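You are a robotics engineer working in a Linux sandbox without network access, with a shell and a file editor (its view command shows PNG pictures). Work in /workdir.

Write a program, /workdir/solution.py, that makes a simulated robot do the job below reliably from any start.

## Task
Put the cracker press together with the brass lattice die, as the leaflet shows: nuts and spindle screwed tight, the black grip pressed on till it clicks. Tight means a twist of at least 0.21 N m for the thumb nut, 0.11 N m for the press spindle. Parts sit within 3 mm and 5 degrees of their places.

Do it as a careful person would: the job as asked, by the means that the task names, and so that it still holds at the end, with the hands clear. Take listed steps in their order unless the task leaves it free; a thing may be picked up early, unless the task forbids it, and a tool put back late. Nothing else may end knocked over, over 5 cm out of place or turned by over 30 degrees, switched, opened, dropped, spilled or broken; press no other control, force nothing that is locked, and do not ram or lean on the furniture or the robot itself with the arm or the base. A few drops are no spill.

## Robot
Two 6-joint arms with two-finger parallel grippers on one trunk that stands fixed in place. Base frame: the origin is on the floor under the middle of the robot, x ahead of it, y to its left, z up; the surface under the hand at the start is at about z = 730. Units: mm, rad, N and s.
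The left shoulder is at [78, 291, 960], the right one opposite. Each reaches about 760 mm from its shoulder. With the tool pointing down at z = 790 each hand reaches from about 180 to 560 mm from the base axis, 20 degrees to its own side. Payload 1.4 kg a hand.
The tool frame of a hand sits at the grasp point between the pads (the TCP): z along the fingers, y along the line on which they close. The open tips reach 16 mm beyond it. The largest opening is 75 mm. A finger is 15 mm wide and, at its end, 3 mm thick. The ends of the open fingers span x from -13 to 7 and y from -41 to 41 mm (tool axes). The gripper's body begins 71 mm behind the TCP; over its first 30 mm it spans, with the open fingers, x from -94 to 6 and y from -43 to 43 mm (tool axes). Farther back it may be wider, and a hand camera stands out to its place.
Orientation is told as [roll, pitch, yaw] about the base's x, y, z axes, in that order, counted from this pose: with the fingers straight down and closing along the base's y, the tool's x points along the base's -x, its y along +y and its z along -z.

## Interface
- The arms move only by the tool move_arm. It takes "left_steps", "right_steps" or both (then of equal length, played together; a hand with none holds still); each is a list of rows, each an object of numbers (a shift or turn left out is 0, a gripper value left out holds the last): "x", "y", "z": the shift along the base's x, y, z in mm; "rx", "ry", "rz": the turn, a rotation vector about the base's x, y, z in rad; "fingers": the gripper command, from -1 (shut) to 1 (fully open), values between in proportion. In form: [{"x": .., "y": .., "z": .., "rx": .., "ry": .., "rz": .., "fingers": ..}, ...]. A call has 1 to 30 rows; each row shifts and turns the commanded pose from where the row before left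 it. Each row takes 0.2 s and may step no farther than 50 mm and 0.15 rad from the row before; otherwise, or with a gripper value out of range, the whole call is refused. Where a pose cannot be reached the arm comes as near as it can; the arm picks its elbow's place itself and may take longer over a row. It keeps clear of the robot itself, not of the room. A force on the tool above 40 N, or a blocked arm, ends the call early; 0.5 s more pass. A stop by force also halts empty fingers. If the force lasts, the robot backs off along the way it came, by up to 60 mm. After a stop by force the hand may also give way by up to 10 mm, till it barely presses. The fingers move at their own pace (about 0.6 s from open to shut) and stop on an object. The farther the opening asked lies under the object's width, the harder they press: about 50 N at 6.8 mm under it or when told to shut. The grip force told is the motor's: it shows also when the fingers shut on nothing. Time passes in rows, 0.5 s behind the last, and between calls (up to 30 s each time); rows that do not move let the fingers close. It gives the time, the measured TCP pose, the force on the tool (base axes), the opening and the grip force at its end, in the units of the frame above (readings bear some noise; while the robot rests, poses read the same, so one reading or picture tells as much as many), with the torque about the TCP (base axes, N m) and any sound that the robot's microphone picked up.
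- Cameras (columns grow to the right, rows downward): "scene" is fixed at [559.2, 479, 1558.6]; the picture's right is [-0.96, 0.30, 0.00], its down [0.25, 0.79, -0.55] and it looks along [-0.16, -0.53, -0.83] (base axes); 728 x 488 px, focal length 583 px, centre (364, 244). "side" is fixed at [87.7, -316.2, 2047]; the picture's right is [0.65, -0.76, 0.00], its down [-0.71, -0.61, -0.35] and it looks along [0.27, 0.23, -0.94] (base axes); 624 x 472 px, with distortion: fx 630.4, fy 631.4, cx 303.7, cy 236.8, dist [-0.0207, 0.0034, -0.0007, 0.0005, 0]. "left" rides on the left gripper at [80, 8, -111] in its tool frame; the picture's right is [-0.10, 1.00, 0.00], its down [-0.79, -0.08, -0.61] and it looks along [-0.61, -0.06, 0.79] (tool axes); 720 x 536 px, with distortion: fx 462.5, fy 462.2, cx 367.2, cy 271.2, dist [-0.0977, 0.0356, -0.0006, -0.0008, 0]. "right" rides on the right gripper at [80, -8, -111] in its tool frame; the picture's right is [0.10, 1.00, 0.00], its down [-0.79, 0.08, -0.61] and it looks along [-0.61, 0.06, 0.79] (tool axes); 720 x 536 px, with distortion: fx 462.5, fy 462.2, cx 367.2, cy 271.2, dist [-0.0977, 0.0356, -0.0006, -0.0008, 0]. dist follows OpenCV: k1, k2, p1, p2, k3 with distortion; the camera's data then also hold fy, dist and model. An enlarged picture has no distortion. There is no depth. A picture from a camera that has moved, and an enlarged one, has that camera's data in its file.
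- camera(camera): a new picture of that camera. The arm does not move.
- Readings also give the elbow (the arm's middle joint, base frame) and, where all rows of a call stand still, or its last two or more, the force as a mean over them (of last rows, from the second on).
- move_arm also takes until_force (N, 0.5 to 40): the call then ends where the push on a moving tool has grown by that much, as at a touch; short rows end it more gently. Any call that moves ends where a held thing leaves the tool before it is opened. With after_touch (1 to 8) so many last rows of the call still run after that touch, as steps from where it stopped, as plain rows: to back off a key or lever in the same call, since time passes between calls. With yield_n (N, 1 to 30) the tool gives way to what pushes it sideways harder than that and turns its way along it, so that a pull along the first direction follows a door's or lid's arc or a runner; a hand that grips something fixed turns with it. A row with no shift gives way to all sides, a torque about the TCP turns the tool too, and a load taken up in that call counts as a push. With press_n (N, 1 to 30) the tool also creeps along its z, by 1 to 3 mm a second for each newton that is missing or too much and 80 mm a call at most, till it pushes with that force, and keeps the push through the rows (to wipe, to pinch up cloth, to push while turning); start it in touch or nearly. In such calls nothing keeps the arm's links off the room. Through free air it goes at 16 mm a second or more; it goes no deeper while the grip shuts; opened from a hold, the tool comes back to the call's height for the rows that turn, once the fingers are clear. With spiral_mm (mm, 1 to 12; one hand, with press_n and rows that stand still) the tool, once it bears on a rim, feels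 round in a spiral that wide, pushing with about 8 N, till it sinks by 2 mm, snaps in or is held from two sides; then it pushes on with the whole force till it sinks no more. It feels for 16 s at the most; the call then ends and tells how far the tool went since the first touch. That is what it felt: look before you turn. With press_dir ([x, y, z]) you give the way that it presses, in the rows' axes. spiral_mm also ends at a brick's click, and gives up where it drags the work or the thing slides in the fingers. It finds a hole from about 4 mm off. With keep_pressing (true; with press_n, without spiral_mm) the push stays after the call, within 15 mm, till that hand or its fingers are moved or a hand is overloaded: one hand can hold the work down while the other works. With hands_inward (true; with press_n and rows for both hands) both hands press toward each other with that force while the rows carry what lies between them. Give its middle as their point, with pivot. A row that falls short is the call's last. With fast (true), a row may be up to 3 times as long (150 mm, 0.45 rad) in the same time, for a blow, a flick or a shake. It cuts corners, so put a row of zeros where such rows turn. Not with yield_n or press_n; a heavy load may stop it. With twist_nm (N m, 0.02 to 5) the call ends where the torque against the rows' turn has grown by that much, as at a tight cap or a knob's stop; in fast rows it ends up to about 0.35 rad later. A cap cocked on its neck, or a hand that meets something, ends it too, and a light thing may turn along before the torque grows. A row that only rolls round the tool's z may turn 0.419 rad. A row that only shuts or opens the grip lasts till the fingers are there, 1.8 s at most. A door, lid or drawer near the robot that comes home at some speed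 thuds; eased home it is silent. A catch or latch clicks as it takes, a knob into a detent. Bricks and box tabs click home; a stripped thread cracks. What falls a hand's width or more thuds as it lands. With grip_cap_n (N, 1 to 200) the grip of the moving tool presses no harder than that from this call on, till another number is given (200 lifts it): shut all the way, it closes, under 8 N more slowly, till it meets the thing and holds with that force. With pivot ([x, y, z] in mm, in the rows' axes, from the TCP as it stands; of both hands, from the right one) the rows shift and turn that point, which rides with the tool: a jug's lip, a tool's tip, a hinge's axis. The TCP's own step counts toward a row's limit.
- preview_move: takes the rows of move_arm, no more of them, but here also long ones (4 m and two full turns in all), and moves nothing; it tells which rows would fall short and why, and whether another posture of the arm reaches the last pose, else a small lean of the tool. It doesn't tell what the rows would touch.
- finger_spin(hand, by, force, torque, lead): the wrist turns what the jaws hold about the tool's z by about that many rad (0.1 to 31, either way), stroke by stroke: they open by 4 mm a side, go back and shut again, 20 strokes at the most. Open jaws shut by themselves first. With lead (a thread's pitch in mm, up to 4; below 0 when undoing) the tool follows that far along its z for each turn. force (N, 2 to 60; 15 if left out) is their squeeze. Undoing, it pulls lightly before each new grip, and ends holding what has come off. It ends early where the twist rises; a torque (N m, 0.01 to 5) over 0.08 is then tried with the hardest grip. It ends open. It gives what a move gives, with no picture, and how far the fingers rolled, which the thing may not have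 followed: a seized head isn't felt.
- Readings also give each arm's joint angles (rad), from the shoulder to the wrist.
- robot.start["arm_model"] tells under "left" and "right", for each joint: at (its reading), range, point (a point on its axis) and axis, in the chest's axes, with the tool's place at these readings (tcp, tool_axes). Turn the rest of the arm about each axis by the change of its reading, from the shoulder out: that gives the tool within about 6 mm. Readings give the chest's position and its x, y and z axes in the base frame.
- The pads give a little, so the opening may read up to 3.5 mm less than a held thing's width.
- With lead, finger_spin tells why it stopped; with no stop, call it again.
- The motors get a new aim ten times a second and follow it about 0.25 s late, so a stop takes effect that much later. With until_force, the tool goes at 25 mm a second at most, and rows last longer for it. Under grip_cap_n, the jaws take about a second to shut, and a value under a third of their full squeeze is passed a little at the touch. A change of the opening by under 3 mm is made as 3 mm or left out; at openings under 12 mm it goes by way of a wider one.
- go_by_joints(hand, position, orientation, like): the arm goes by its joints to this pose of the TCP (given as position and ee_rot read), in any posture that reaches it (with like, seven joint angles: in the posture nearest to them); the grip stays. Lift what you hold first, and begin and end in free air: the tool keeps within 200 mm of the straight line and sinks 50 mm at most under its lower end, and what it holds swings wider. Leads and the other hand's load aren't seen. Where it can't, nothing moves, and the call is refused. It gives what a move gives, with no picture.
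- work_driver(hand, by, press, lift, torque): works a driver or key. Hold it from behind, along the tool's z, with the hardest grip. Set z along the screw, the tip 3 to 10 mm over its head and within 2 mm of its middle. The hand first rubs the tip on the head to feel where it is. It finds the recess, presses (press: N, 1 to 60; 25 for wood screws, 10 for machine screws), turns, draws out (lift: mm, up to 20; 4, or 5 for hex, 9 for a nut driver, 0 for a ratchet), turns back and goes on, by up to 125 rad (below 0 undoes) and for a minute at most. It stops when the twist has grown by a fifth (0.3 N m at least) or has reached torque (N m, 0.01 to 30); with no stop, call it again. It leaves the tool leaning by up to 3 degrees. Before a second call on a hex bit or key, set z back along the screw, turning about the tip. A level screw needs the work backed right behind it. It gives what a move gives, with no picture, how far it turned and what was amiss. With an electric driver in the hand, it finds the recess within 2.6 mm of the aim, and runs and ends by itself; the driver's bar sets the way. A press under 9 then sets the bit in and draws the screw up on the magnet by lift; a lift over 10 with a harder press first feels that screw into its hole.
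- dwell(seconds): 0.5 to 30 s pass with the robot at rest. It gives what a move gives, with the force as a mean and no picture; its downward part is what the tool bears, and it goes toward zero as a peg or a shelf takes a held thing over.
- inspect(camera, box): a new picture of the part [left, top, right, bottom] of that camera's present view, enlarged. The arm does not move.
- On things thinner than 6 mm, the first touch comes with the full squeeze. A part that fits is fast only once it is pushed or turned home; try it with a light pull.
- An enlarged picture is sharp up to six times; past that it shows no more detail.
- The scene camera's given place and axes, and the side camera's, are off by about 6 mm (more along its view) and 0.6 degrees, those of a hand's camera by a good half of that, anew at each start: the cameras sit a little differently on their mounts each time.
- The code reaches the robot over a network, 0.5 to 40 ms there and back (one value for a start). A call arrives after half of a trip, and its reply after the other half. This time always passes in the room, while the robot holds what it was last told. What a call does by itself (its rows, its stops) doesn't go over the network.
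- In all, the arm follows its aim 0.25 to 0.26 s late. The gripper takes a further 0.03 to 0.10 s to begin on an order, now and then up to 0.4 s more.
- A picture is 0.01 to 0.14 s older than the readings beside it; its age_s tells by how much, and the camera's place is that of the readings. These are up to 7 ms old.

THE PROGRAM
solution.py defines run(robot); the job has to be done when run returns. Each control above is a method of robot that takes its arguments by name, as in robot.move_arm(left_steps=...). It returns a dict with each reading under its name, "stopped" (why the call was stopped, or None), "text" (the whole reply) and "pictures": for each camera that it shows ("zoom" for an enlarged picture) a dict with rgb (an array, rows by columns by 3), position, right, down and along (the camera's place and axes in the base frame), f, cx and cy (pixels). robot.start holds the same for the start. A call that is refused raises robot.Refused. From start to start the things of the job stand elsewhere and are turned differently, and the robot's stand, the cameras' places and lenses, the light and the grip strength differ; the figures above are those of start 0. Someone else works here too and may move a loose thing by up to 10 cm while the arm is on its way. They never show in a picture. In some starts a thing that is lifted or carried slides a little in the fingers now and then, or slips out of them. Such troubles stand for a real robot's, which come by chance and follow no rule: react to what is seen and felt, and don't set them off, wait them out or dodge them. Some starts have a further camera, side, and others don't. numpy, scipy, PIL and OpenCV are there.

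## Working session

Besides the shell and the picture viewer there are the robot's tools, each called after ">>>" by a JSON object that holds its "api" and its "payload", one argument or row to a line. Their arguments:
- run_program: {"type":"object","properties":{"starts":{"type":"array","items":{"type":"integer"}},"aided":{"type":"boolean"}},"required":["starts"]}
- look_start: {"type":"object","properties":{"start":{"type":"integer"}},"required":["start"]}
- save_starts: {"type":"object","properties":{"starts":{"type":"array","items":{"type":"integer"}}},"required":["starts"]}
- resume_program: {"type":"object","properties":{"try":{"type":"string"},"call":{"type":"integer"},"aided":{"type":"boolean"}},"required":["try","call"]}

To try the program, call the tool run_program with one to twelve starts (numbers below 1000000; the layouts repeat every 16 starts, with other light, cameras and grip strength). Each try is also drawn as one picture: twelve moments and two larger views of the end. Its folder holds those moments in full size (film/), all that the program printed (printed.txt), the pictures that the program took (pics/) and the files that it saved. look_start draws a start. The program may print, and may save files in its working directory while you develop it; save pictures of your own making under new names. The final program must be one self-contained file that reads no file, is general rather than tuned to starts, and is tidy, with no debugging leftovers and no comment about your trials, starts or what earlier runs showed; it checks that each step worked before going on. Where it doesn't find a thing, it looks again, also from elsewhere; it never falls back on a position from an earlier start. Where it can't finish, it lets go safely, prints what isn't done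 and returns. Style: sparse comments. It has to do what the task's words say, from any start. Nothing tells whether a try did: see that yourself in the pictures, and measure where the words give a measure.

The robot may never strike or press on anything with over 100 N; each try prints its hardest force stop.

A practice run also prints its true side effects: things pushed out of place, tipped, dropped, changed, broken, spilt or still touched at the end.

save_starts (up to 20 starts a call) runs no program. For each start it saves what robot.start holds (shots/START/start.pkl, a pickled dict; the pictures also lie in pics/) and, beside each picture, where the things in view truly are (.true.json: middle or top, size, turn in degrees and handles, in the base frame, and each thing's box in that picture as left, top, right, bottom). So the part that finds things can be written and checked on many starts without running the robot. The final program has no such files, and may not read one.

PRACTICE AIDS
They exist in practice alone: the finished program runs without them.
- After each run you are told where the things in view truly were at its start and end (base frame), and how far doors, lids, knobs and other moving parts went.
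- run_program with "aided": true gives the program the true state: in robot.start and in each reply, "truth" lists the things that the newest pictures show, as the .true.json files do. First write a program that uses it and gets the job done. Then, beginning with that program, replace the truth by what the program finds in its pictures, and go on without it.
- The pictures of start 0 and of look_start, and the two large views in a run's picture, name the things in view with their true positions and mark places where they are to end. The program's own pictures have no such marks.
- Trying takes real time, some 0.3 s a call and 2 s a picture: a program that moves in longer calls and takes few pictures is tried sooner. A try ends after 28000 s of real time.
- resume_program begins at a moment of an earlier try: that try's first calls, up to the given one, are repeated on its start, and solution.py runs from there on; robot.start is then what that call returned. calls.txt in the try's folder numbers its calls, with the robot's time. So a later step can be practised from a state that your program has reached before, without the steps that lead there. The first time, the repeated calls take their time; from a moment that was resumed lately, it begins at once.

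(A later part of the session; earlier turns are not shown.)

View /workdir/tmp/a.png

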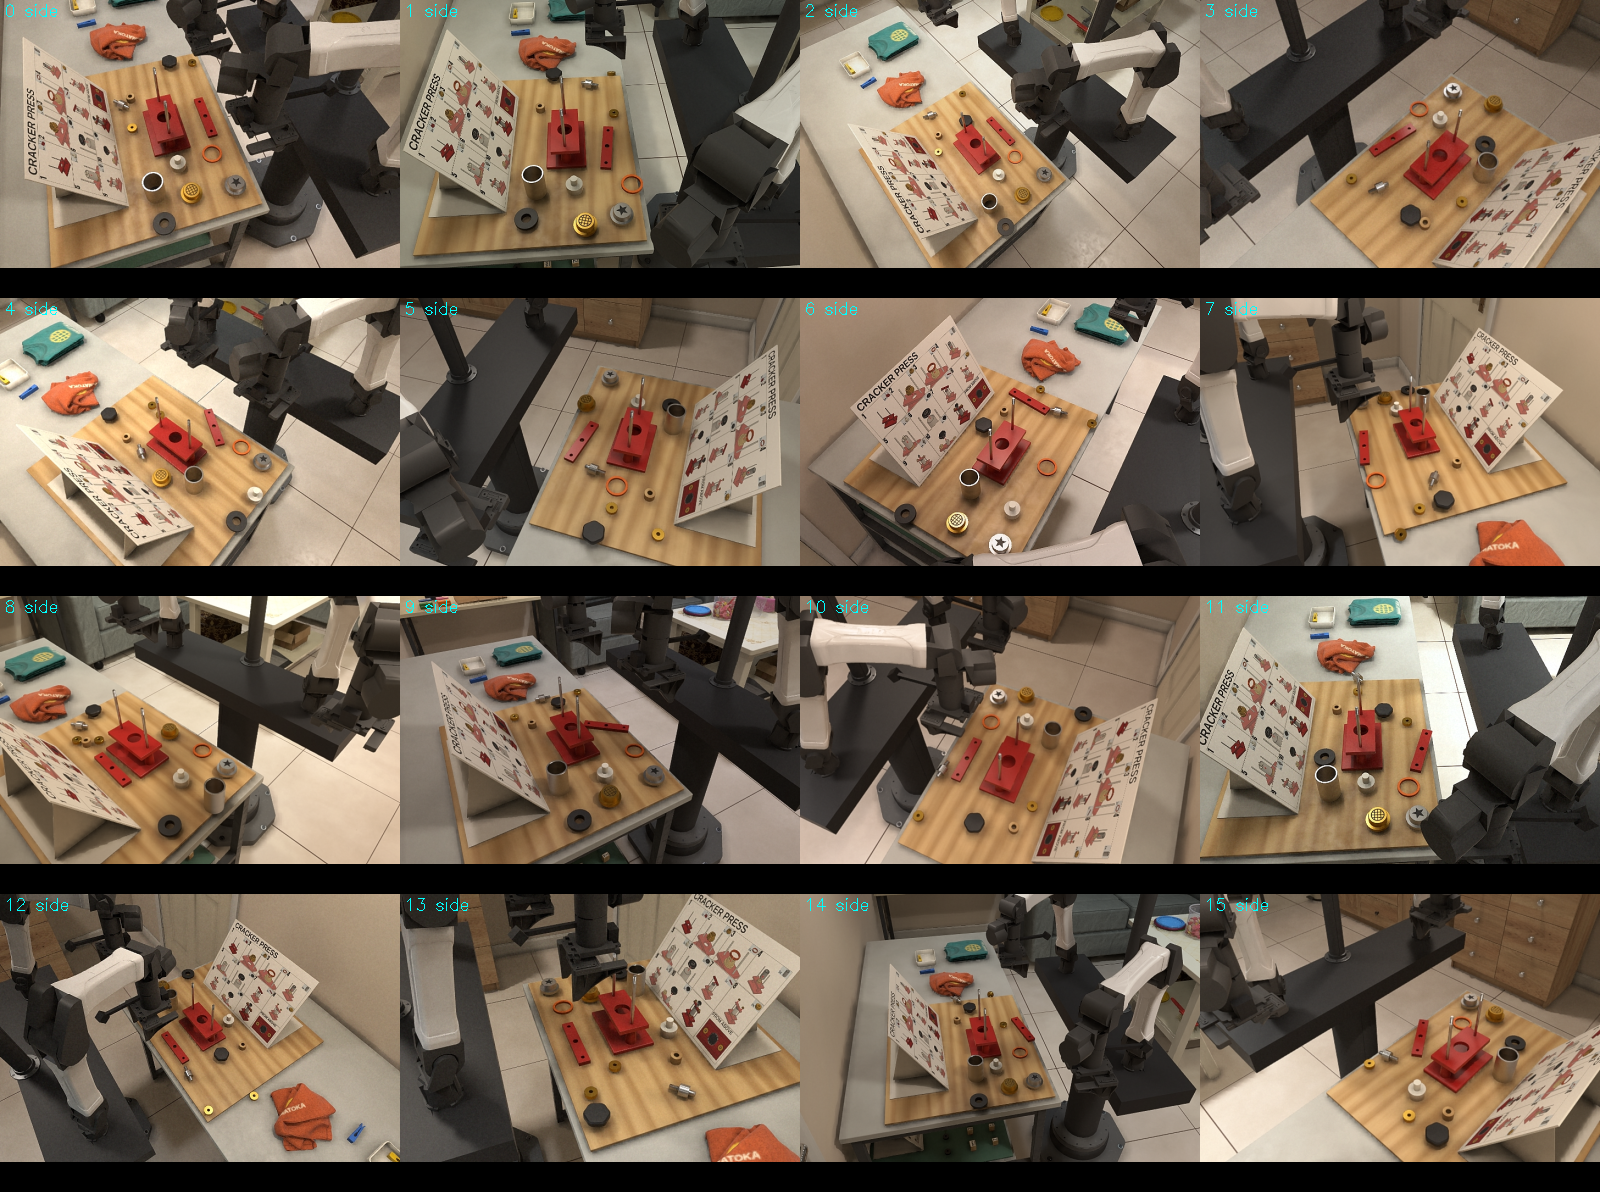

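```bash
cd /workdir; ls; wc -l src/*.py dev/*.py; cat build.py; cat src/a_geo.py
```

```text
build.py
dev
pics
runs
shots
solution.py
src
start0
tmp
   409 src/a_geo.py
    68 src/b_parts.py
   261 src/c_arm.py
   173 src/d_cell.py
   166 src/f_job.py
  1085 dev/core.py
   101 dev/dbg.py
   329 dev/geo.py
    41 dev/kin.py
    10 dev/mont.py
    41 dev/rob.py
     8 dev/tl.py
    27 dev/tools.py
   154 dev/vis.py
  2873 total
import glob,sys
def text(files): return "\n\n".join(open(f).read().strip("\n")+"\n" for f in files)
src=sorted(glob.glob('/workdir/src/[a-z]_*.py'))
open('/workdir/dev/core.py','w').write(text(src))
if len(sys.argv)>1 and sys.argv[1]=='final': open('/workdir/solution.py','w').write(__import__('re').sub(r'\n\n\n+( +)',r'\n\n\1',''.join(l for l in text(src).splitlines(True) if '# DEV' not in l)))
elif len(sys.argv)>1: open('/workdir/solution.py','w').write("import sys\nsys.path.insert(0,'/workdir/dev')\n"+open(sys.argv[1]).read())
import copy
import itertools
from functools import cached_property, lru_cache
from math import acos, atan2, cos, hypot, pi, sin

import cv2
import numpy as np
from numpy.linalg import inv, norm
from scipy.spatial import ConvexHull
from scipy.spatial.transform import Rotation

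# ---------------------------------------------------------------- poses

DOWN = np.diag([-1.0, 1.0, -1.0])
UP = np.array([0.0, 0.0, 1.0])
rad = np.radians


def turn(v):
    return cv2.Rodrigues(np.asarray(v, float))[0]


def rotvec(R):
    return Rotation.from_matrix(R).as_rotvec()


def pose(R=None, p=(0, 0, 0)):
    T = np.eye(4)
    if R is not None:
        T[:3, :3] = R
    T[:3, 3] = p
    return T


def shift(x=0.0, y=0.0, z=0.0):
    return pose(None, (x, y, z))


def spin(angle):
    return pose(turn(angle * UP))


def tip(angle):
    return pose(turn([0, angle, 0]))


def apply(T, X):
    return np.asarray(X, float) @ T[:3, :3].T + T[:3, 3]


def nudge(T, d):
    return pose(turn(d[3:]) @ T[:3, :3], T[:3, 3] + d[:3])


def diff(A, B):
    return np.r_[A[:3, 3] - B[:3, 3], rotvec(A[:3, :3] @ B[:3, :3].T)]


def squared(T):
    u, _, v = np.linalg.svd(T[:3, :3])
    return pose(u @ v, T[:3, 3])


def between(a, b):
    """The smallest rotation that takes direction a to direction b."""
    w = np.cross(a, b)
    return turn(w / (norm(w) + 1e-12) * np.arctan2(norm(w), np.dot(a, b)))


def aim(heading, tilt):
    """Tool axes: fingers closing level, tilted from straight down toward the heading."""
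    return turn(heading * UP) @ turn([0, -tilt, 0]) @ DOWN


def lean(T):
    return np.arccos(np.clip(T[2, 2], -1, 1))


def wrap(a, period=2 * np.pi):
    return (a + period / 2) % period - period / 2


def spread(*sigmas):
    return np.diag(np.square(np.array(sigmas, float)))


# ---------------------------------------------------------------- shapes


class Solid:
    """A convex body (cylinder about z, or polytope) with bores along z, and the edges it shows."""

    def __init__(self, points, lines=(), circle=None, holes=(), opaque=True):
        self.points = np.array(points, float)
        self.lines, self.circle, self.holes, self.opaque = list(lines), circle, holes, opaque
        self.z = self.points[:, 2].min(), self.points[:, 2].max()
        if circle:
            self.planes = np.array([[0, 0, -1, self.z[0]], [0, 0, 1, -self.z[1]]])
        elif opaque:
            self.planes = np.unique(ConvexHull(self.points).equations.round(5), axis=0)

    def blocks(self, P, D, far, skin):
        along = D @ self.planes[:, :3].T
        t = -(P @ self.planes[:, :3].T + self.planes[:, 3] + skin) / np.where(abs(along) < 1e-9, 1e-9, along)
        a = np.maximum(np.where(along <= -1e-9, t, 0).max(1), 0)
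        b = np.minimum(np.where(along > -1e-9, t, 1e9).min(1), far)
        if self.circle:
            lo, hi = tube_span(P, D, *self.circle[:2], self.circle[2] - skin)
            a, b = np.maximum(a, lo), np.minimum(b, hi)
        hit = b > a
        for x, y, r in self.holes:
            lo, hi = tube_span(P, D, x, y, r + skin)
            hit &= (lo > a) | (hi < b)
        return hit

    def skin(self, spacing):
        """Points all over the surface."""
        out = []
        for a, b, c in self.points[ConvexHull(self.points).simplices]:
            n = int(max(norm(a - b), norm(b - c), norm(c - a)) / spacing * 1.5) + 1
            i, j = np.triu_indices(n + 1)
            out.append(a + np.outer(i / n, b - a) + np.outer((n - j) / n, c - a))
        out = np.vstack([self.points, *out])
        return out[np.unique(np.round(out / spacing), axis=0, return_index=True)[1]]

    def distance(self, P):
        d = (self.planes[:, :3] @ P.T + self.planes[:, 3:]).max(0)
        if self.circle:
            e = np.hypot(P[:, 0] - self.circle[0], P[:, 1] - self.circle[1]) - self.circle[2]
            d = np.where((d > 0) & (e > 0), np.hypot(d, e), np.maximum(d, e))
        for x, y, r in self.holes:
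            d = np.maximum(d, r - np.hypot(P[:, 0] - x, P[:, 1] - y))
        return d


def tube_span(P, D, x, y, r):
    o = P[:, :2] - (x, y)
    a, b = (D[:, :2] ** 2).sum(1) + 1e-12, (o * D[:, :2]).sum(1)
    q = b * b - a * ((o * o).sum(1) - r * r)
    w = np.sqrt(np.maximum(q, 0))
    return np.where(q > 0, (-b - w) / a, 1e9), np.where(q > 0, (-b + w) / a, -1e9)


def ring_points(r, z, n, x=0.0, y=0.0, phase=0.0):
    t = phase + np.arange(n) * 2 * np.pi / n
    return np.c_[x + r * np.cos(t), y + r * np.sin(t), np.full(n, z)]


def disc(r, z0, z1, bore=0.0, x=0.0, y=0.0):
    points = np.vstack([ring_points(r, z, 16, x, y) for z in (z0, z1)])
    return Solid(points, circle=(x, y, r), holes=[(x, y, bore)] if bore else [])


def prism(corners, z0, z1, holes=()):
    low, top = ([(*c[:2], z) for c in corners] for z in (z0, z1))
    lines = [(f[i - 1], f[i]) for f in (low, top) for i in range(len(f))] + list(zip(low, top))
    return Solid(low + top, lines, holes=holes)


def slab(hx, hy, z0, z1, holes=(), x=0.0, y=0.0):
    return prism([(x + hx, y + hy), (x - hx, y + hy), (x - hx, y - hy), (x + hx, y - hy)], z0, z1, holes)


def blank(solid):
    """A body that hides others but whose own edges are too soft to go by."""
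    solid.lines = []
    return solid


def wire(points):
    return Solid(points, zip(points[:-1], points[1:]), opaque=False)


def outline(shape, eye, density, counts=None):
    """Points and tangents on the edges that a shape may show to the eye."""
    P, D = [], []

    def count(length, least):
        return counts[len(P)] if counts else max(least, int(length * density))

    for s in shape:
        lines, circles = list(s.lines), list(s.holes)
        if s.circle:
            x, y, r = s.circle
            circles.append(s.circle)
            mid = np.arctan2(eye[1] - y, eye[0] - x)
            half = np.arccos(r / max(r, np.hypot(eye[0] - x, eye[1] - y)))
            lines += [[(x + r * np.cos(t), y + r * np.sin(t), z) for z in s.z] for t in (mid - half, mid + half)]
        for a, b in np.array(lines, float).reshape(-1, 2, 3):
            n = count(norm(b - a), 1)
            P.append(a + np.outer((np.arange(n) + 0.5) / n, b - a))
            D.append(np.tile((b - a) / norm(b - a), (n, 1)))
        for x, y, r in circles:
            for z in s.z:
                n = count(2 * np.pi * r, 12)
                P.append(ring_points(r, z, n, x, y))
                D.append(ring_points(1, 0, n, phase=np.pi / 2))
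    return np.vstack(P), np.vstack(D), [len(p) for p in P]


def hidden(shape, T, X, eye, skin):
    P = apply(inv(T), X)
    D = apply(inv(T), eye) - P
    far = norm(D, axis=1)
    out = np.zeros(len(P), bool)
    for s in shape:
        if s.opaque:
            out |= s.blocks(P, D / far[:, None], far, skin)
    return out


def finger_edges(gap):
    outer = [(7, 3.9, 11), (7, 5.2, 4), (7, 6.5, -4), (7, 10.4, -18.3), (7, 15.2, -30), (7, 19.4, -40.3)]
    inner = [(3, 0, 16), (-3, 0, 16), (-5.6, 0, 14.4), (-19.7, 0, -0.2), (-32.8, 0.6, -15.2)]
    return [wire([(x, s * (gap / 2 + y), z) for x, y, z in line]) for s in (1, -1) for line in (outer, inner)]


@lru_cache(maxsize=None)
def hand_shape(gap):
    tip = [(x, y, z) for z, t, xs in ((16, 3.3, (5, -4)), (11, 4, (7, -9)), (-5, 6.7, (7, -24))) for x in xs for y in (0, t)]
    mid = [(x, y, z) for z, t, xs in ((-5, 6.7, (7, -24)), (-42, 20.5, (7, -59))) for x in xs for y in (0, t)]
    root = [(x, y, z) for z, t, xs in ((-42, 20.5, (7, -59)), (-55, 25, (7, -94)), (-68, 25, (7, -94))) for x in xs
            for y in (0, t if x > -70 else 16)]
    fingers = [Solid([(x, s * (gap / 2 + y), z) for x, y, z in piece]) for piece in (tip, mid, root) for s in (1, -1)]
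    return fingers + [slab(50, 43, -88, -60, x=-44), disc(30, -180, -88, x=-44)]


@lru_cache(maxsize=None)
def hand_cloud(gap):
    solids = hand_shape(gap) + [slab(16, 24, -130, -96, x=82), slab(35, 12, -125, -105, x=35), slab(60, 32, -215, -130, x=-72)]
    return np.vstack([s.skin(4 if s.z[1] > -50 else 7 if s.z[1] > -90 else 10) for s in solids])


# ---------------------------------------------------------------- pictures


class View:
    def __init__(self, picture, T=None):
        self.rgb = picture["rgb"]
        self.h, self.w = self.rgb.shape[:2]
        axes = np.array([picture[k] for k in ("right", "down", "along")]).T
        self.T = squared(pose(axes, picture["position"])) if T is None else T
        self.f = np.array([picture["f"], picture.get("fy", picture["f"])])
        self.c = np.array([picture["cx"], picture["cy"]]) - 0.5
        self.dist = np.array(picture.get("dist", np.zeros(5)), float)
        self.tone = cv2.GaussianBlur(16 * np.sqrt(self.rgb.astype(np.float32) + 8), (0, 0), 0.7)
        self.covers = []

    @property
    def eye(self):
        return self.T[:3, 3]

    def pixel(self, X):
        C = (np.asarray(X) - self.eye) @ self.T[:3, :3]
        x, y = (np.clip(C[..., i] / np.maximum(C[..., 2], 1), -1.5, 1.5) for i in (0, 1))
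        k1, k2, p1, p2, k3 = self.dist
        r = x * x + y * y
        g = 1 + r * (k1 + r * (k2 + r * k3))
        return np.stack([x * g + 2 * p1 * x * y + p2 * (r + 2 * x * x),
                         y * g + p1 * (r + 2 * y * y) + 2 * p2 * x * y], -1) * self.f + self.c

    def ray(self, uv):
        K = np.array([[self.f[0], 0, self.c[0]], [0, self.f[1], self.c[1]], [0, 0, 1]])
        n = cv2.undistortPoints(np.asarray(uv, float).reshape(-1, 1, 2), K, self.dist).reshape(-1, 2)
        return np.c_[n, np.ones(len(n))] @ self.T[:3, :3].T

    def on_level(self, uv, z):
        d = self.ray(uv)
        return self.eye + d * ((z - self.eye[2]) / d[:, 2])[:, None]

    def inside(self, uv, margin=3):
        return (uv > margin).all(-1) & (uv < (self.w - 1 - margin, self.h - 1 - margin)).all(-1)

    def showing(self, mask):
        """The same view with a mask in place of the picture."""
        v = copy.copy(self)
        v.__dict__.pop("grain", None)
        v.tone = 50 * cv2.GaussianBlur(mask.astype(np.float32), (0, 0), 1)[..., None].repeat(3, 2)
        return v

    def lean(self):  # DEV
        v = copy.copy(self)  # DEV
        v.__dict__.pop("grain", None)  # DEV
        v.tone = None  # DEV
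        return v  # DEV

    def paint(self, shape, T, scale=1.0):
        mask = np.zeros((int(self.h * scale), int(self.w * scale)), np.uint8)
        for s in shape:
            if s.opaque:
                uv = np.round(self.pixel(apply(T, s.points)) * scale * 8).astype(np.int32)
                cv2.fillConvexPoly(mask, cv2.convexHull(uv), 1, 8, 3)
        return mask

    def covered(self):
        mask = np.zeros((self.h, self.w), np.uint8)
        for shape, T in self.covers:
            mask |= self.paint(shape, T)
        return cv2.dilate(mask, np.ones((5, 5)))

    @cached_property
    def grain(self):
        """Edge strength and direction (as a doubled angle) at each pixel."""
        gx, gy = cv2.Sobel(self.tone, -1, 1, 0) / 8, cv2.Sobel(self.tone, -1, 0, 1) / 8
        a, b, c = (np.einsum("ijk,ijk->ij", u, v) for u, v in ((gx, gx), (gy, gy), (gx, gy)))
        return np.dstack([a - b, 2 * c]) / (a + b + 12)[..., None]

    def red(self):
        r, g, b = cv2.split(cv2.GaussianBlur(self.rgb.astype(np.float32), (0, 0), 1) + 4)
        return (r > 2.1 * g) & (b > 0.7 * g)


def sample(image, uv):
    uv = np.asarray(uv, np.float32)
    grid = uv.reshape(-1, uv.shape[-2], 2)
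    out = cv2.remap(image, grid[..., 0], grid[..., 1], cv2.INTER_LINEAR, borderMode=cv2.BORDER_REPLICATE)
    return out.reshape(uv.shape[:-1] + image.shape[2:])


def visible_edges(view, shape, T, others=(), step=4.0, full=False):
    eye = apply(inv(T), view.eye)
    P, D, counts = outline(shape, eye, min(2.0, view.f[0] / norm(eye) / step))
    X = apply(T, P)
    uv = view.pixel(X)
    ok = view.inside(uv)
    ok[ok] = ~hidden(shape, T, X[ok], view.eye, 0.15)
    for other, at in [*others, *view.covers]:
        ok[ok] = ~hidden(other, at, X[ok], view.eye, -0.7)
    t = view.pixel(X[ok] + 0.1 * D[ok] @ T[:3, :3].T) - uv[ok]
    normal = np.c_[-t[:, 1], t[:, 0]] / (norm(t, axis=1)[:, None] + 1e-12)
    return (X[ok], uv[ok], normal, ok, counts) if full else (X[ok], uv[ok], normal)


def nearest_edges(view, uv, normal, sigma):
    """For each point: how far along its normal the likeliest picture edge lies, and how clear it is."""
    reach = int(np.ceil(2.5 * sigma)) + 1
    grid = uv[:, None] + np.arange(-reach - 1, reach + 2)[None, :, None] * normal[:, None]
    side = np.c_[normal[:, 1], -normal[:, 0]][:, None]
    line = sum(sample(view.tone, grid + a * side) for a in (-1.2, 0, 1.2)) / 3
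    G = norm(line[:, 2:] - line[:, :-2], axis=2) / 2
    left, mid, right = G[:, :-2], G[:, 1:-1], G[:, 2:]
    peak = (mid >= left) & (mid > right)
    off = np.arange(1 - reach, reach) + peak * 0.5 * (left - right) / np.minimum(left - 2 * mid + right, -1e-6)
    clear = peak * mid ** 2 / (mid ** 2 + 16)
    pick = np.arange(len(uv)), (clear * mid ** 0.3 * np.exp(-0.5 * (off / sigma) ** 2)).argmax(1)
    return off[pick], clear[pick]


def pixel_jacobian(view, X, origin):
    G = np.stack([(view.pixel(X + 0.05 * e) - view.pixel(X)) / 0.05 for e in np.eye(3)], 2)
    return np.concatenate([G, np.cross((X - origin)[:, None], G)], 2)


def edge_jacobian(view, X, normal, origin):
    return (pixel_jacobian(view, X, origin) * normal[..., None]).sum(1)


def fit(views, shape, T, cov, sigmas=(4, 3, 2, 1.5, 1, 1), others=(), mean=None):
    """Pull a shape's pose onto the pictures' edges. Gives pose, share of edges found, covariance."""
    mean = T if mean is None else mean
    prior = inv(cov)
    score, H = 0.0, np.zeros((6, 6))
    for sigma in sigmas:
        rows = []
        for v in views:
            X, uv, normal = visible_edges(v, shape, T, others)
            if len(X) >= 6:
                rows.append((edge_jacobian(v, X, normal, T[:3, 3]), *nearest_edges(v, uv, normal, sigma)))
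        if not rows:
            return T, 0.0, cov
        A, off, clear = (np.concatenate(c) for c in zip(*rows))
        d, pull = np.zeros(6), prior @ diff(T, mean)
        for _ in range(5):
            w = clear / (1 + ((off - A @ d) / (0.6 * sigma)) ** 2) ** 2 / (2 * sigma ** 2)
            H = (A * w[:, None]).T @ A
            d = np.linalg.solve(H + prior, A.T @ (w * off) - pull)
        T = nudge(T, d)
        score = float(np.sum(clear * (abs(off - A @ d) < 1)) / (len(off) + 8))
    return T, score, inv(H + prior)


def locate(view, shape, T, cov, others=(), tries=4):
    """Like fit, but searches all poses that the covariance allows."""
    X, uv, normal = visible_edges(view, shape, T, others)
    if len(X) < 12:
        return T, 0.0, cov
    X, uv, normal = (a[::len(X) // 160 + 1] for a in (X, uv, normal))
    J, root = pixel_jacobian(view, X, T[:3, 3]), np.linalg.cholesky(cov)
    _, sizes, axes = np.linalg.svd((J @ root).reshape(-1, 6) / np.sqrt(len(X)), full_matrices=False)
    step = 2.5
    while np.prod(2 * np.floor(3 * sizes / step) + 1) > 12000:
        step *= 1.15
    steps = [np.arange(-n, n + 1) * step for n in np.floor(3 * sizes / step)]
    grid = np.stack(np.meshgrid(*steps), -1).reshape(-1, 6)
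    grid = grid[norm(grid / sizes, axis=1) < 3.4]
    moves = (grid / sizes) @ axes @ root.T
    field = sample(cv2.GaussianBlur(view.grain, (0, 0), 0.55 * step), uv + np.einsum("nij,mj->mni", J, moves))
    merit = np.einsum("mni,ni->m", field, doubled(normal)) * np.exp(-0.02 * ((grid / sizes) ** 2).sum(1))
    sigmas = [*np.geomspace(step, 1, int(3.5 * np.log(step)) + 2), 1]
    found, least = [], 0.7 * merit.max()
    while len(found) < tries and merit.max() >= least and np.isfinite(merit.max()) or not found:
        i = merit.argmax()
        found.append(fit([view], shape, nudge(T, moves[i]), cov, sigmas, others, T))
        merit[norm(grid - grid[i], axis=1) < 1.8 * step] = -np.inf
    return max(found, key=lambda f: f[1] - 0.003 * diff(f[0], T) @ np.linalg.solve(cov, diff(f[0], T)))


def doubled(normal):
    return np.stack([normal[..., 0] ** 2 - normal[..., 1] ** 2, 2 * normal[..., 0] * normal[..., 1]], -1)
```

```bash
cd /workdir; cat src/b_parts.py; cat src/c_arm.py
```

```text
# ---------------------------------------------------------------- the press

PAD = np.array([0.0, 0.0, 13.0])
ROD, ROD_TOP = 60.0, 209.5

STAND = [blank(slab(55, 85, 0, 14)), slab(37.9, 77.8, 60.5, 72, [(0, 0, 20.2)]),
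         *[disc(12.5, 13, 62, y=y) for y in (ROD, -ROD)], *[disc(3.7, 72, 208.4, y=y) for y in (ROD, -ROD)]]
YOKED = STAND + [slab(15, 76, 177, 189, [(0, ROD, 4.75), (0, -ROD, 4.75), (0, 0, 6.8)])]


class Kind:
    """A part: its shape (upright, foot at z = 0), how it is gripped and where it belongs on the stand."""

    width = pad = seat = entry = weight = drop = sides = 0
    squeeze, depth, tilt = 200, PAD[2], rad(25)

    def __init__(self, name, shape, **facts):
        self.name, self.shape = name, shape
        self.__dict__.update(facts)
        self.cloud = np.vstack([s.skin(5) for s in shape if s.opaque])
        self.low, self.high = self.cloud.min(0), self.cloud.max(0)
        self.height, self.middle = self.high[2], (self.low + self.high) / 2
        self.hover = min(self.height - self.pad, 20) + 25

    def __reduce__(self):  # DEV
        return next(k for k, v in globals().items() if v is self)  # DEV


def die_shape():
    return [disc(19.5, 0, 8), disc(29, 8, 16), disc(22.4, 16, 32), disc(21.3, 32, 34.2)]


DIE = Kind("lattice die", die_shape(), width=44.6, pad=24, seat=64, entry=8, weight=3.3)
STAR = Kind("star die", die_shape())
RING = Kind("sealing ring", [disc(29, 0, 8, 23.2)], width=58, pad=6.2, seat=80, entry=18, squeeze=4)
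BARREL = Kind("barrel", [disc(27, 0, 80, 23)], width=54, pad=60, seat=88, entry=10, weight=3.0)
PISTON = Kind("piston", [disc(22, 0, 26), disc(9, 26, 50)], width=18, pad=44, seat=98, entry=70, weight=0.7, drop=21)
COLLAR = Kind("collar", [disc(22.3, 0, 6, 12), disc(29, 6, 15, 12)], width=58, pad=11.5, seat=162, entry=6, weight=0.8)
YOKE = Kind("yoke", [slab(76, 15, 0, 12, [(ROD, 0, 4.75), (-ROD, 0, 4.75), (0, 0, 6.8)])],
            width=30, pad=6.5, seat=177, entry=32.5, weight=4.0, sides=2)
NUT = Kind("thumb nut", [disc(9, 0, 3, 4.2), disc(14.8, 3, 14, 4.2)],
           width=29.4, pad=8.5, seat=189, entry=20.5, weight=0.7, drop=7.3, turn_at=12, pitch=1.25)
SPINDLE = Kind("spindle", [disc(5.9, 0, 21), disc(14, 21, 42), disc(6, 42, 58)],
               width=28, pad=31.5, seat=168, entry=21, weight=1.2, depth=8, tilt=rad(65), turn_at=35, pitch=3)
GRIP = Kind("grip", [disc(12.6, 0, 15), prism(ring_points(28, 0, 6), 15, 29.5)],
            width=48.5, pad=20, seat=210, entry=16, sides=6)
SOCKET = Kind("socket", [disc(14.2, 0, 22, 6.6)])
FRAME = Kind("press stand", STAND)
LEAFLET = Kind("leaflet", [Solid([(x, y, z) for x, z in ((148, 0), (330, 270), (360, 270), (360, 0)) for y in (-218, 218)])])


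class Thing:
    def __init__(self, kind, T):
        self.kind, self.T = kind, T

    @property
    def middle(self):
        return apply(self.T, self.kind.middle)

    def clearance(self, P, enough):
        """The least distance to the points, which are given as rows x, y, z."""
        reach = abs(self.T[:3, :3]) @ (self.kind.high - self.kind.middle) + enough
        for i, mid in zip((2, 1, 0), self.middle[::-1]):
            P = P[:, abs(P[i] - mid) < reach[i]]
            if not P.size:
                return enough
        P = (P.T - self.T[:3, 3]) @ self.T[:3, :3]
        return min(s.distance(P).min() for s in self.kind.shape if s.opaque)
# ---------------------------------------------------------------- arms

LIMITS = np.array([[-2.5, 2.5], [-1.45, 1.98], [0.48, 2.95], [-1.48, 1.48], [0.2, 2.94], [-1.98, 1.98]])
UPPER, FORE, BEND, WRIST, TOOL = 264.0, hypot(60, 245), atan2(60, 245), 74.0, np.array([44.0, 0.0, 166.3])

# What the readings miss: joint offsets, joint play, sag per mm of lever, base shift, camera mount.
OFFSET, PLAY, SAG, BASE, MOUNT = slice(0, 6), slice(6, 12), slice(12, 18), slice(18, 21), slice(21, 27)
SAG_MEAN = rad([0, 0.0007, 0.001, 0.006, 0.003, 0])
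PLAY_SIZE = rad([0.14, 0.1, 0.1, 0.2, 0.22, 0.2])
STIFFNESS = 1000 * np.array([80.0, 80, 80, 10, 10, 10])
STICK = 0.004
ERROR_SIZE = np.r_[rad([1.5, 1.2, 1.2, 2, 2, 2]), PLAY_SIZE, 0.7 * SAG_MEAN + 1e-7, 7, 7, 3, [0.5] * 3, [0.008] * 3]
FLOOR = spread(0.1, 0.1, 0.1, 0.001, 0.001, 0.001)


class Trouble(Exception):
    pass


class Chain:
    """Closed-form kinematics: a yaw joint, three pitch joints and a two-joint wrist."""

    def __init__(self, side, chest):
        self.s = s = -1 if side == "left" else 1
        self.base = np.array(chest) + (60, -300 * s, 0)
        self.rest = np.array([[1.0, 0, 0], [0, 0, s], [0, -s, 0]])

    def fk(self, q):
        a, b, c = q[1], q[1] + q[2] - BEND, q[1] + q[2] + q[3]
        yaw = turn([0, 0, self.s * q[0]])
        wrist = [20 + UPPER * sin(a) + FORE * sin(b) + WRIST * sin(c), 0, UPPER * cos(a) + FORE * cos(b) + WRIST * cos(c)]
        R = yaw @ turn([0, c, 0]) @ turn([self.s * q[4], 0, 0]) @ turn([0, q[5], 0]) @ self.rest
        return pose(R, self.base + yaw @ wrist + R @ TOOL)

    def ik(self, T):
        x, y, z = T[:3, 3] - T[:3, :3] @ TOOL - self.base
        yaw = atan2(y, x)
        M = turn([0, 0, -yaw]) @ T[:3, :3] @ self.rest.T
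        c = atan2(self.s * M[0, 1], self.s * M[2, 1])
        r, z = hypot(x, y) - 20 - WRIST * sin(c), z - WRIST * cos(c)
        elbow = acos(np.clip((r * r + z * z - UPPER ** 2 - FORE ** 2) / (2 * UPPER * FORE), -1, 1))
        a = atan2(r, z) - atan2(FORE * sin(elbow), UPPER + FORE * cos(elbow))
        return np.array([self.s * yaw, a, elbow + BEND, wrap(c - a - elbow - BEND), acos(np.clip(M[1, 1], -1, 1)),
                         atan2(self.s * M[1, 0], -self.s * M[1, 2])])

    def jacobian(self, q):
        """For the point between the pads."""
        T = self.fk(q)
        out = np.zeros((6, 6))
        for i, d in enumerate(1e-5 * np.eye(6)):
            step = (self.fk(q + d) - T) / 1e-5
            W = step[:3, :3] @ T[:3, :3].T
            out[:, i] = *apply(step, PAD), W[2, 1], W[0, 2], W[1, 0]
        return out

    def links(self, q):
        """Points along the forearm and wrist."""
        a, b, c = q[1], q[1] + q[2] - BEND, q[1] + q[2] + q[3]
        elbow, fore, wrist = (n * np.array([sin(t), 0, cos(t)]) for n, t in ((UPPER, a), (FORE, b), (WRIST, c)))
        points = [elbow + t * fore for t in np.linspace(0, 1, 9)] + [elbow + fore + t * wrist for t in (0.5, 1)]
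        return self.base + (np.array(points) + (20, 0, 0)) @ turn([0, 0, self.s * q[0]]).T

    def levers(self, q):
        """How far the hand's weight hangs out from each joint."""
        a, b, c = q[1], q[1] + q[2] - BEND, q[1] + q[2] + q[3]
        hand = (WRIST + 36 * sin(q[4])) * sin(c)
        return np.array([0, UPPER * sin(a) + FORE * sin(b) + hand, FORE * sin(b) + hand, hand, -36 * cos(q[4]) * cos(c), 0])


def slack(q):
    return min((q - LIMITS[:, 0]).min(), (LIMITS[:, 1] - q).min())


def eased(length):
    n = max(1, int(np.ceil(1.5 * length)))
    t = np.arange(1, n + 1) / n
    return t * t * (3 - 2 * t)


class Arm:
    """Moves and sees in the true frame of the stand, learning what its readings miss."""

    def __init__(self, cell, side):
        self.cell, self.side = cell, side
        self.chain = Chain(side, cell.now["chest position"])
        self.x, self.P = np.zeros(len(ERROR_SIZE)), spread(*ERROR_SIZE)
        self.x[SAG] = SAG_MEAN
        self.mount, self.cmd = np.eye(4), self.read
        self.goal, self.trim, self.push = self.q, np.zeros(6), np.zeros(6)
        self.load = None

    def reading(self, name):
        return np.array(self.cell.now[f"{self.side}_{name}"])

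    @property
    def read(self):
        return pose(Rotation.from_euler("xyz", self.reading("ee_rot")).as_matrix() @ DOWN, self.reading("position"))

    @property
    def q(self):
        return self.chain.ik(self.read)

    @property
    def gap(self):
        return float(self.reading("finger_gap"))

    @property
    def tool(self):
        return self.tool_at(self.q)

    def tool_at(self, q, x=None):
        x = self.x if x is None else x
        return shift(*x[BASE]) @ self.chain.fk(q + x[OFFSET] + x[PLAY] + x[SAG] * self.chain.levers(q))

    def joints_for(self, T):
        q = self.chain.ik(shift(*-self.x[BASE]) @ T) - self.x[OFFSET] - self.x[PLAY]
        return q - self.x[SAG] * self.chain.levers(q)

    # ------------------------------------------------------------ seeing

    def find_fingers(self, picture):
        """Learn how the camera sits on the hand from where the fingers show."""
        view = View(picture)
        view.T = inv(self.read) @ view.T
        dark = view.showing(cv2.GaussianBlur(view.rgb.max(2), (0, 0), 1.5) < 75)
        shape, cov, found = finger_edges(self.gap), spread(8, 8, 8, 0.006, 0.006, 0.006), []
        for depth in (-8, 0, 8):
            T = fit([dark], shape, shift(*depth * view.T[:3, 2]), cov, (20, 14, 10, 6, 4), mean=np.eye(4))[0]
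            found.append(fit([view], shape, T, cov, mean=np.eye(4)))
        T, score, _ = max(found, key=lambda f: f[1])
        self.mount = inv(T)
        return score

    def eye_at(self, view, x):
        return self.tool_at(view.q, x) @ nudge(np.eye(4), x[MOUNT]) @ self.mount @ view.on_hand

    def refresh(self, view):
        view.T, view.tool = self.eye_at(view, self.x), self.tool_at(view.q)
        other = self.cell.other(self)
        view.covers = [(hand_shape(view.gap), view.tool), (hand_shape(round(other.gap)), other.tool)]
        return view

    def view_of(self, picture):
        view = View(picture)
        view.q, view.on_hand, view.gap = self.q, inv(self.read) @ view.T, round(self.gap)
        return self.refresh(view)

    def look(self, box=None):
        if box is None:
            return self.view_of(self.cell.call("camera", camera=self.side)["pictures"][self.side])
        return self.view_of(self.cell.call("inspect", camera=self.side, box=box)["pictures"]["zoom"])

    def slope(self, model, x):
        """A pose that depends on the errors x, and its derivative."""
        here = model(x)
        return here, np.array([diff(model(x + d), here) for d in 0.01 * np.diag(ERROR_SIZE)]).T / (0.01 * ERROR_SIZE)

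    def doubt(self, model, P=None):
        J = self.slope(model, self.x)[1]
        return J @ (self.P if P is None else P) @ J.T + FLOOR

    def seeming(self, view, T):
        return lambda x: view.T @ inv(self.eye_at(view, x)) @ T

    def carrying(self, x):
        return self.tool_at(self.q, x) @ self.load.T

    def learn(self, model, view, shape, others=(), least=0.5):
        """Correct the errors by where the view shows a shape whose pose there is model(errors)."""
        T = model(self.x)
        seen, score, left = locate(view, shape, T, self.doubt(model), others)
        if 0 < score < 0.65:
            loose = self.P.copy()
            loose[PLAY, PLAY] += spread(*3 * PLAY_SIZE)
            again = locate(view, shape, T, self.doubt(model, loose), others)
            if again[1] > max(least, score + 0.08):
                (seen, score, left), self.P = again, loose
        if score > least:
            x = self.x
            for _ in range(2):
                expected, J = self.slope(model, x)
                gain = self.P @ J.T @ inv(J @ self.P @ J.T + FLOOR)
                x = self.x + gain @ (diff(seen, expected) + J @ (x - self.x))
            self.x, self.P = x, self.P - gain @ J @ self.P + gain @ left @ gain.T
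        return score

    def anchor(self, view, shape, T, others=(), least=0.5):
        score = self.learn(self.seeming(view, T), view, shape, others, least)
        self.refresh(view)
        return score

    def age(self, moved):
        """Play is taken up anew as the joints move or their load changes."""
        keep = np.ones(len(self.x))
        keep[PLAY] = 0.9 * np.exp(-abs(moved) / 0.1)
        self.x = self.x * keep
        self.P = self.P * np.outer(keep, keep) + np.diag((1 - keep ** 2) * ERROR_SIZE ** 2)

    # ------------------------------------------------------------ moving

    def run(self, rows, **options):
        before = self.q
        for i in range(0, len(rows), 30):
            stopped = self.cell.call("move_arm", **{f"{self.side}_steps": rows[i:i + 30]}, **options)["stopped"]
            if stopped:
                self.cmd, self.goal, self.trim, self.push = self.read, self.q, np.zeros(6), np.zeros(6)
                break
        self.age(self.q - before)
        if stopped:
            raise Trouble(stopped)

    def follow(self, qs, push=None, **options):
        """Run through joint angles while the wrench that the hand exerts (N, N mm) goes over to push."""
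        push = self.push if push is None else np.r_[push, np.zeros(6 - len(push))]
        weight = np.r_[self.load.kind.weight * UP if self.load else np.zeros(3), 0, 0, 0]
        rows = []
        for i, q in enumerate(qs):
            self.trim = np.clip(self.trim + q - self.goal, np.minimum(self.trim, -STICK), np.maximum(self.trim, STICK))
            wrench = weight + push + (self.push - push) * (1 - (i + 1) / len(qs))
            T = self.chain.fk(q + self.trim + self.chain.jacobian(q).T @ wrench / STIFFNESS)
            d = diff(T, self.cmd)
            n = int(max(norm(d[:3]) / 49, norm(d[3:]) / 0.148)) + 1
            rows += [dict(zip(("x", "y", "z", "rx", "ry", "rz"), map(float, d / n)))] * n
            self.cmd, self.goal = T, q
        self.age(self.chain.jacobian(q).T @ (push - self.push) / 5000)
        self.push = push
        return self.run(rows, **options)

    def glide(self, legs):
        qs, a = [], self.goal
        for b, pace in legs:
            path = [self.chain.fk(a + t * (b - a)) for t in np.linspace(0, 1, 5)]
            d = np.array([diff(v, u) for u, v in zip(path, path[1:])])
            length = max(norm(d[:, :3], axis=1).sum(), 320 * norm(d[:, 3:], axis=1).sum()) / pace
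            qs += [a + t * (b - a) for t in eased(length)] + [b]
            a = b
        return self.follow(qs, ())

    def reach(self, T, push=(), pace=12.0, rows=1):
        """Go straight to a pose."""
        start = self.tool_at(self.goal)
        d = diff(T, start)
        steps = eased(max(norm(d[:3]) / pace, 300 * norm(d[3:]) / pace, rows / 1.5))
        return self.follow([self.joints_for(nudge(start, t * d)) for t in steps], push)

    def fingers(self, gap, **options):
        return self.run([{"fingers": float(np.clip(gap / 37.5 - 1, -1, 1))}], **options)

    def settle(self, goal, within=0.5, point=PAD, tries=6):
        """Creep up on a pose against the joints' friction."""
        for _ in range(tries):
            error = diff(goal @ shift(*point), self.tool @ shift(*point))
            if norm(error[:3]) < within and norm(error[3:]) < within / 60:
                return True
            q = self.joints_for(goal)
            miss, lead = q - self.q, self.goal + self.trim - self.q
            way = np.sign(miss) * (abs(miss) > within / np.array([700, 700, 500, 330, 250, 120]))
            aim_at = self.goal + self.trim + 0.8 * miss * abs(way) + way * np.clip(0.002 - way * lead, 0, 0.006)
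            self.goal, self.trim = q, np.clip(aim_at - q, -0.03, 0.03)
            self.follow([q])
        return False
```

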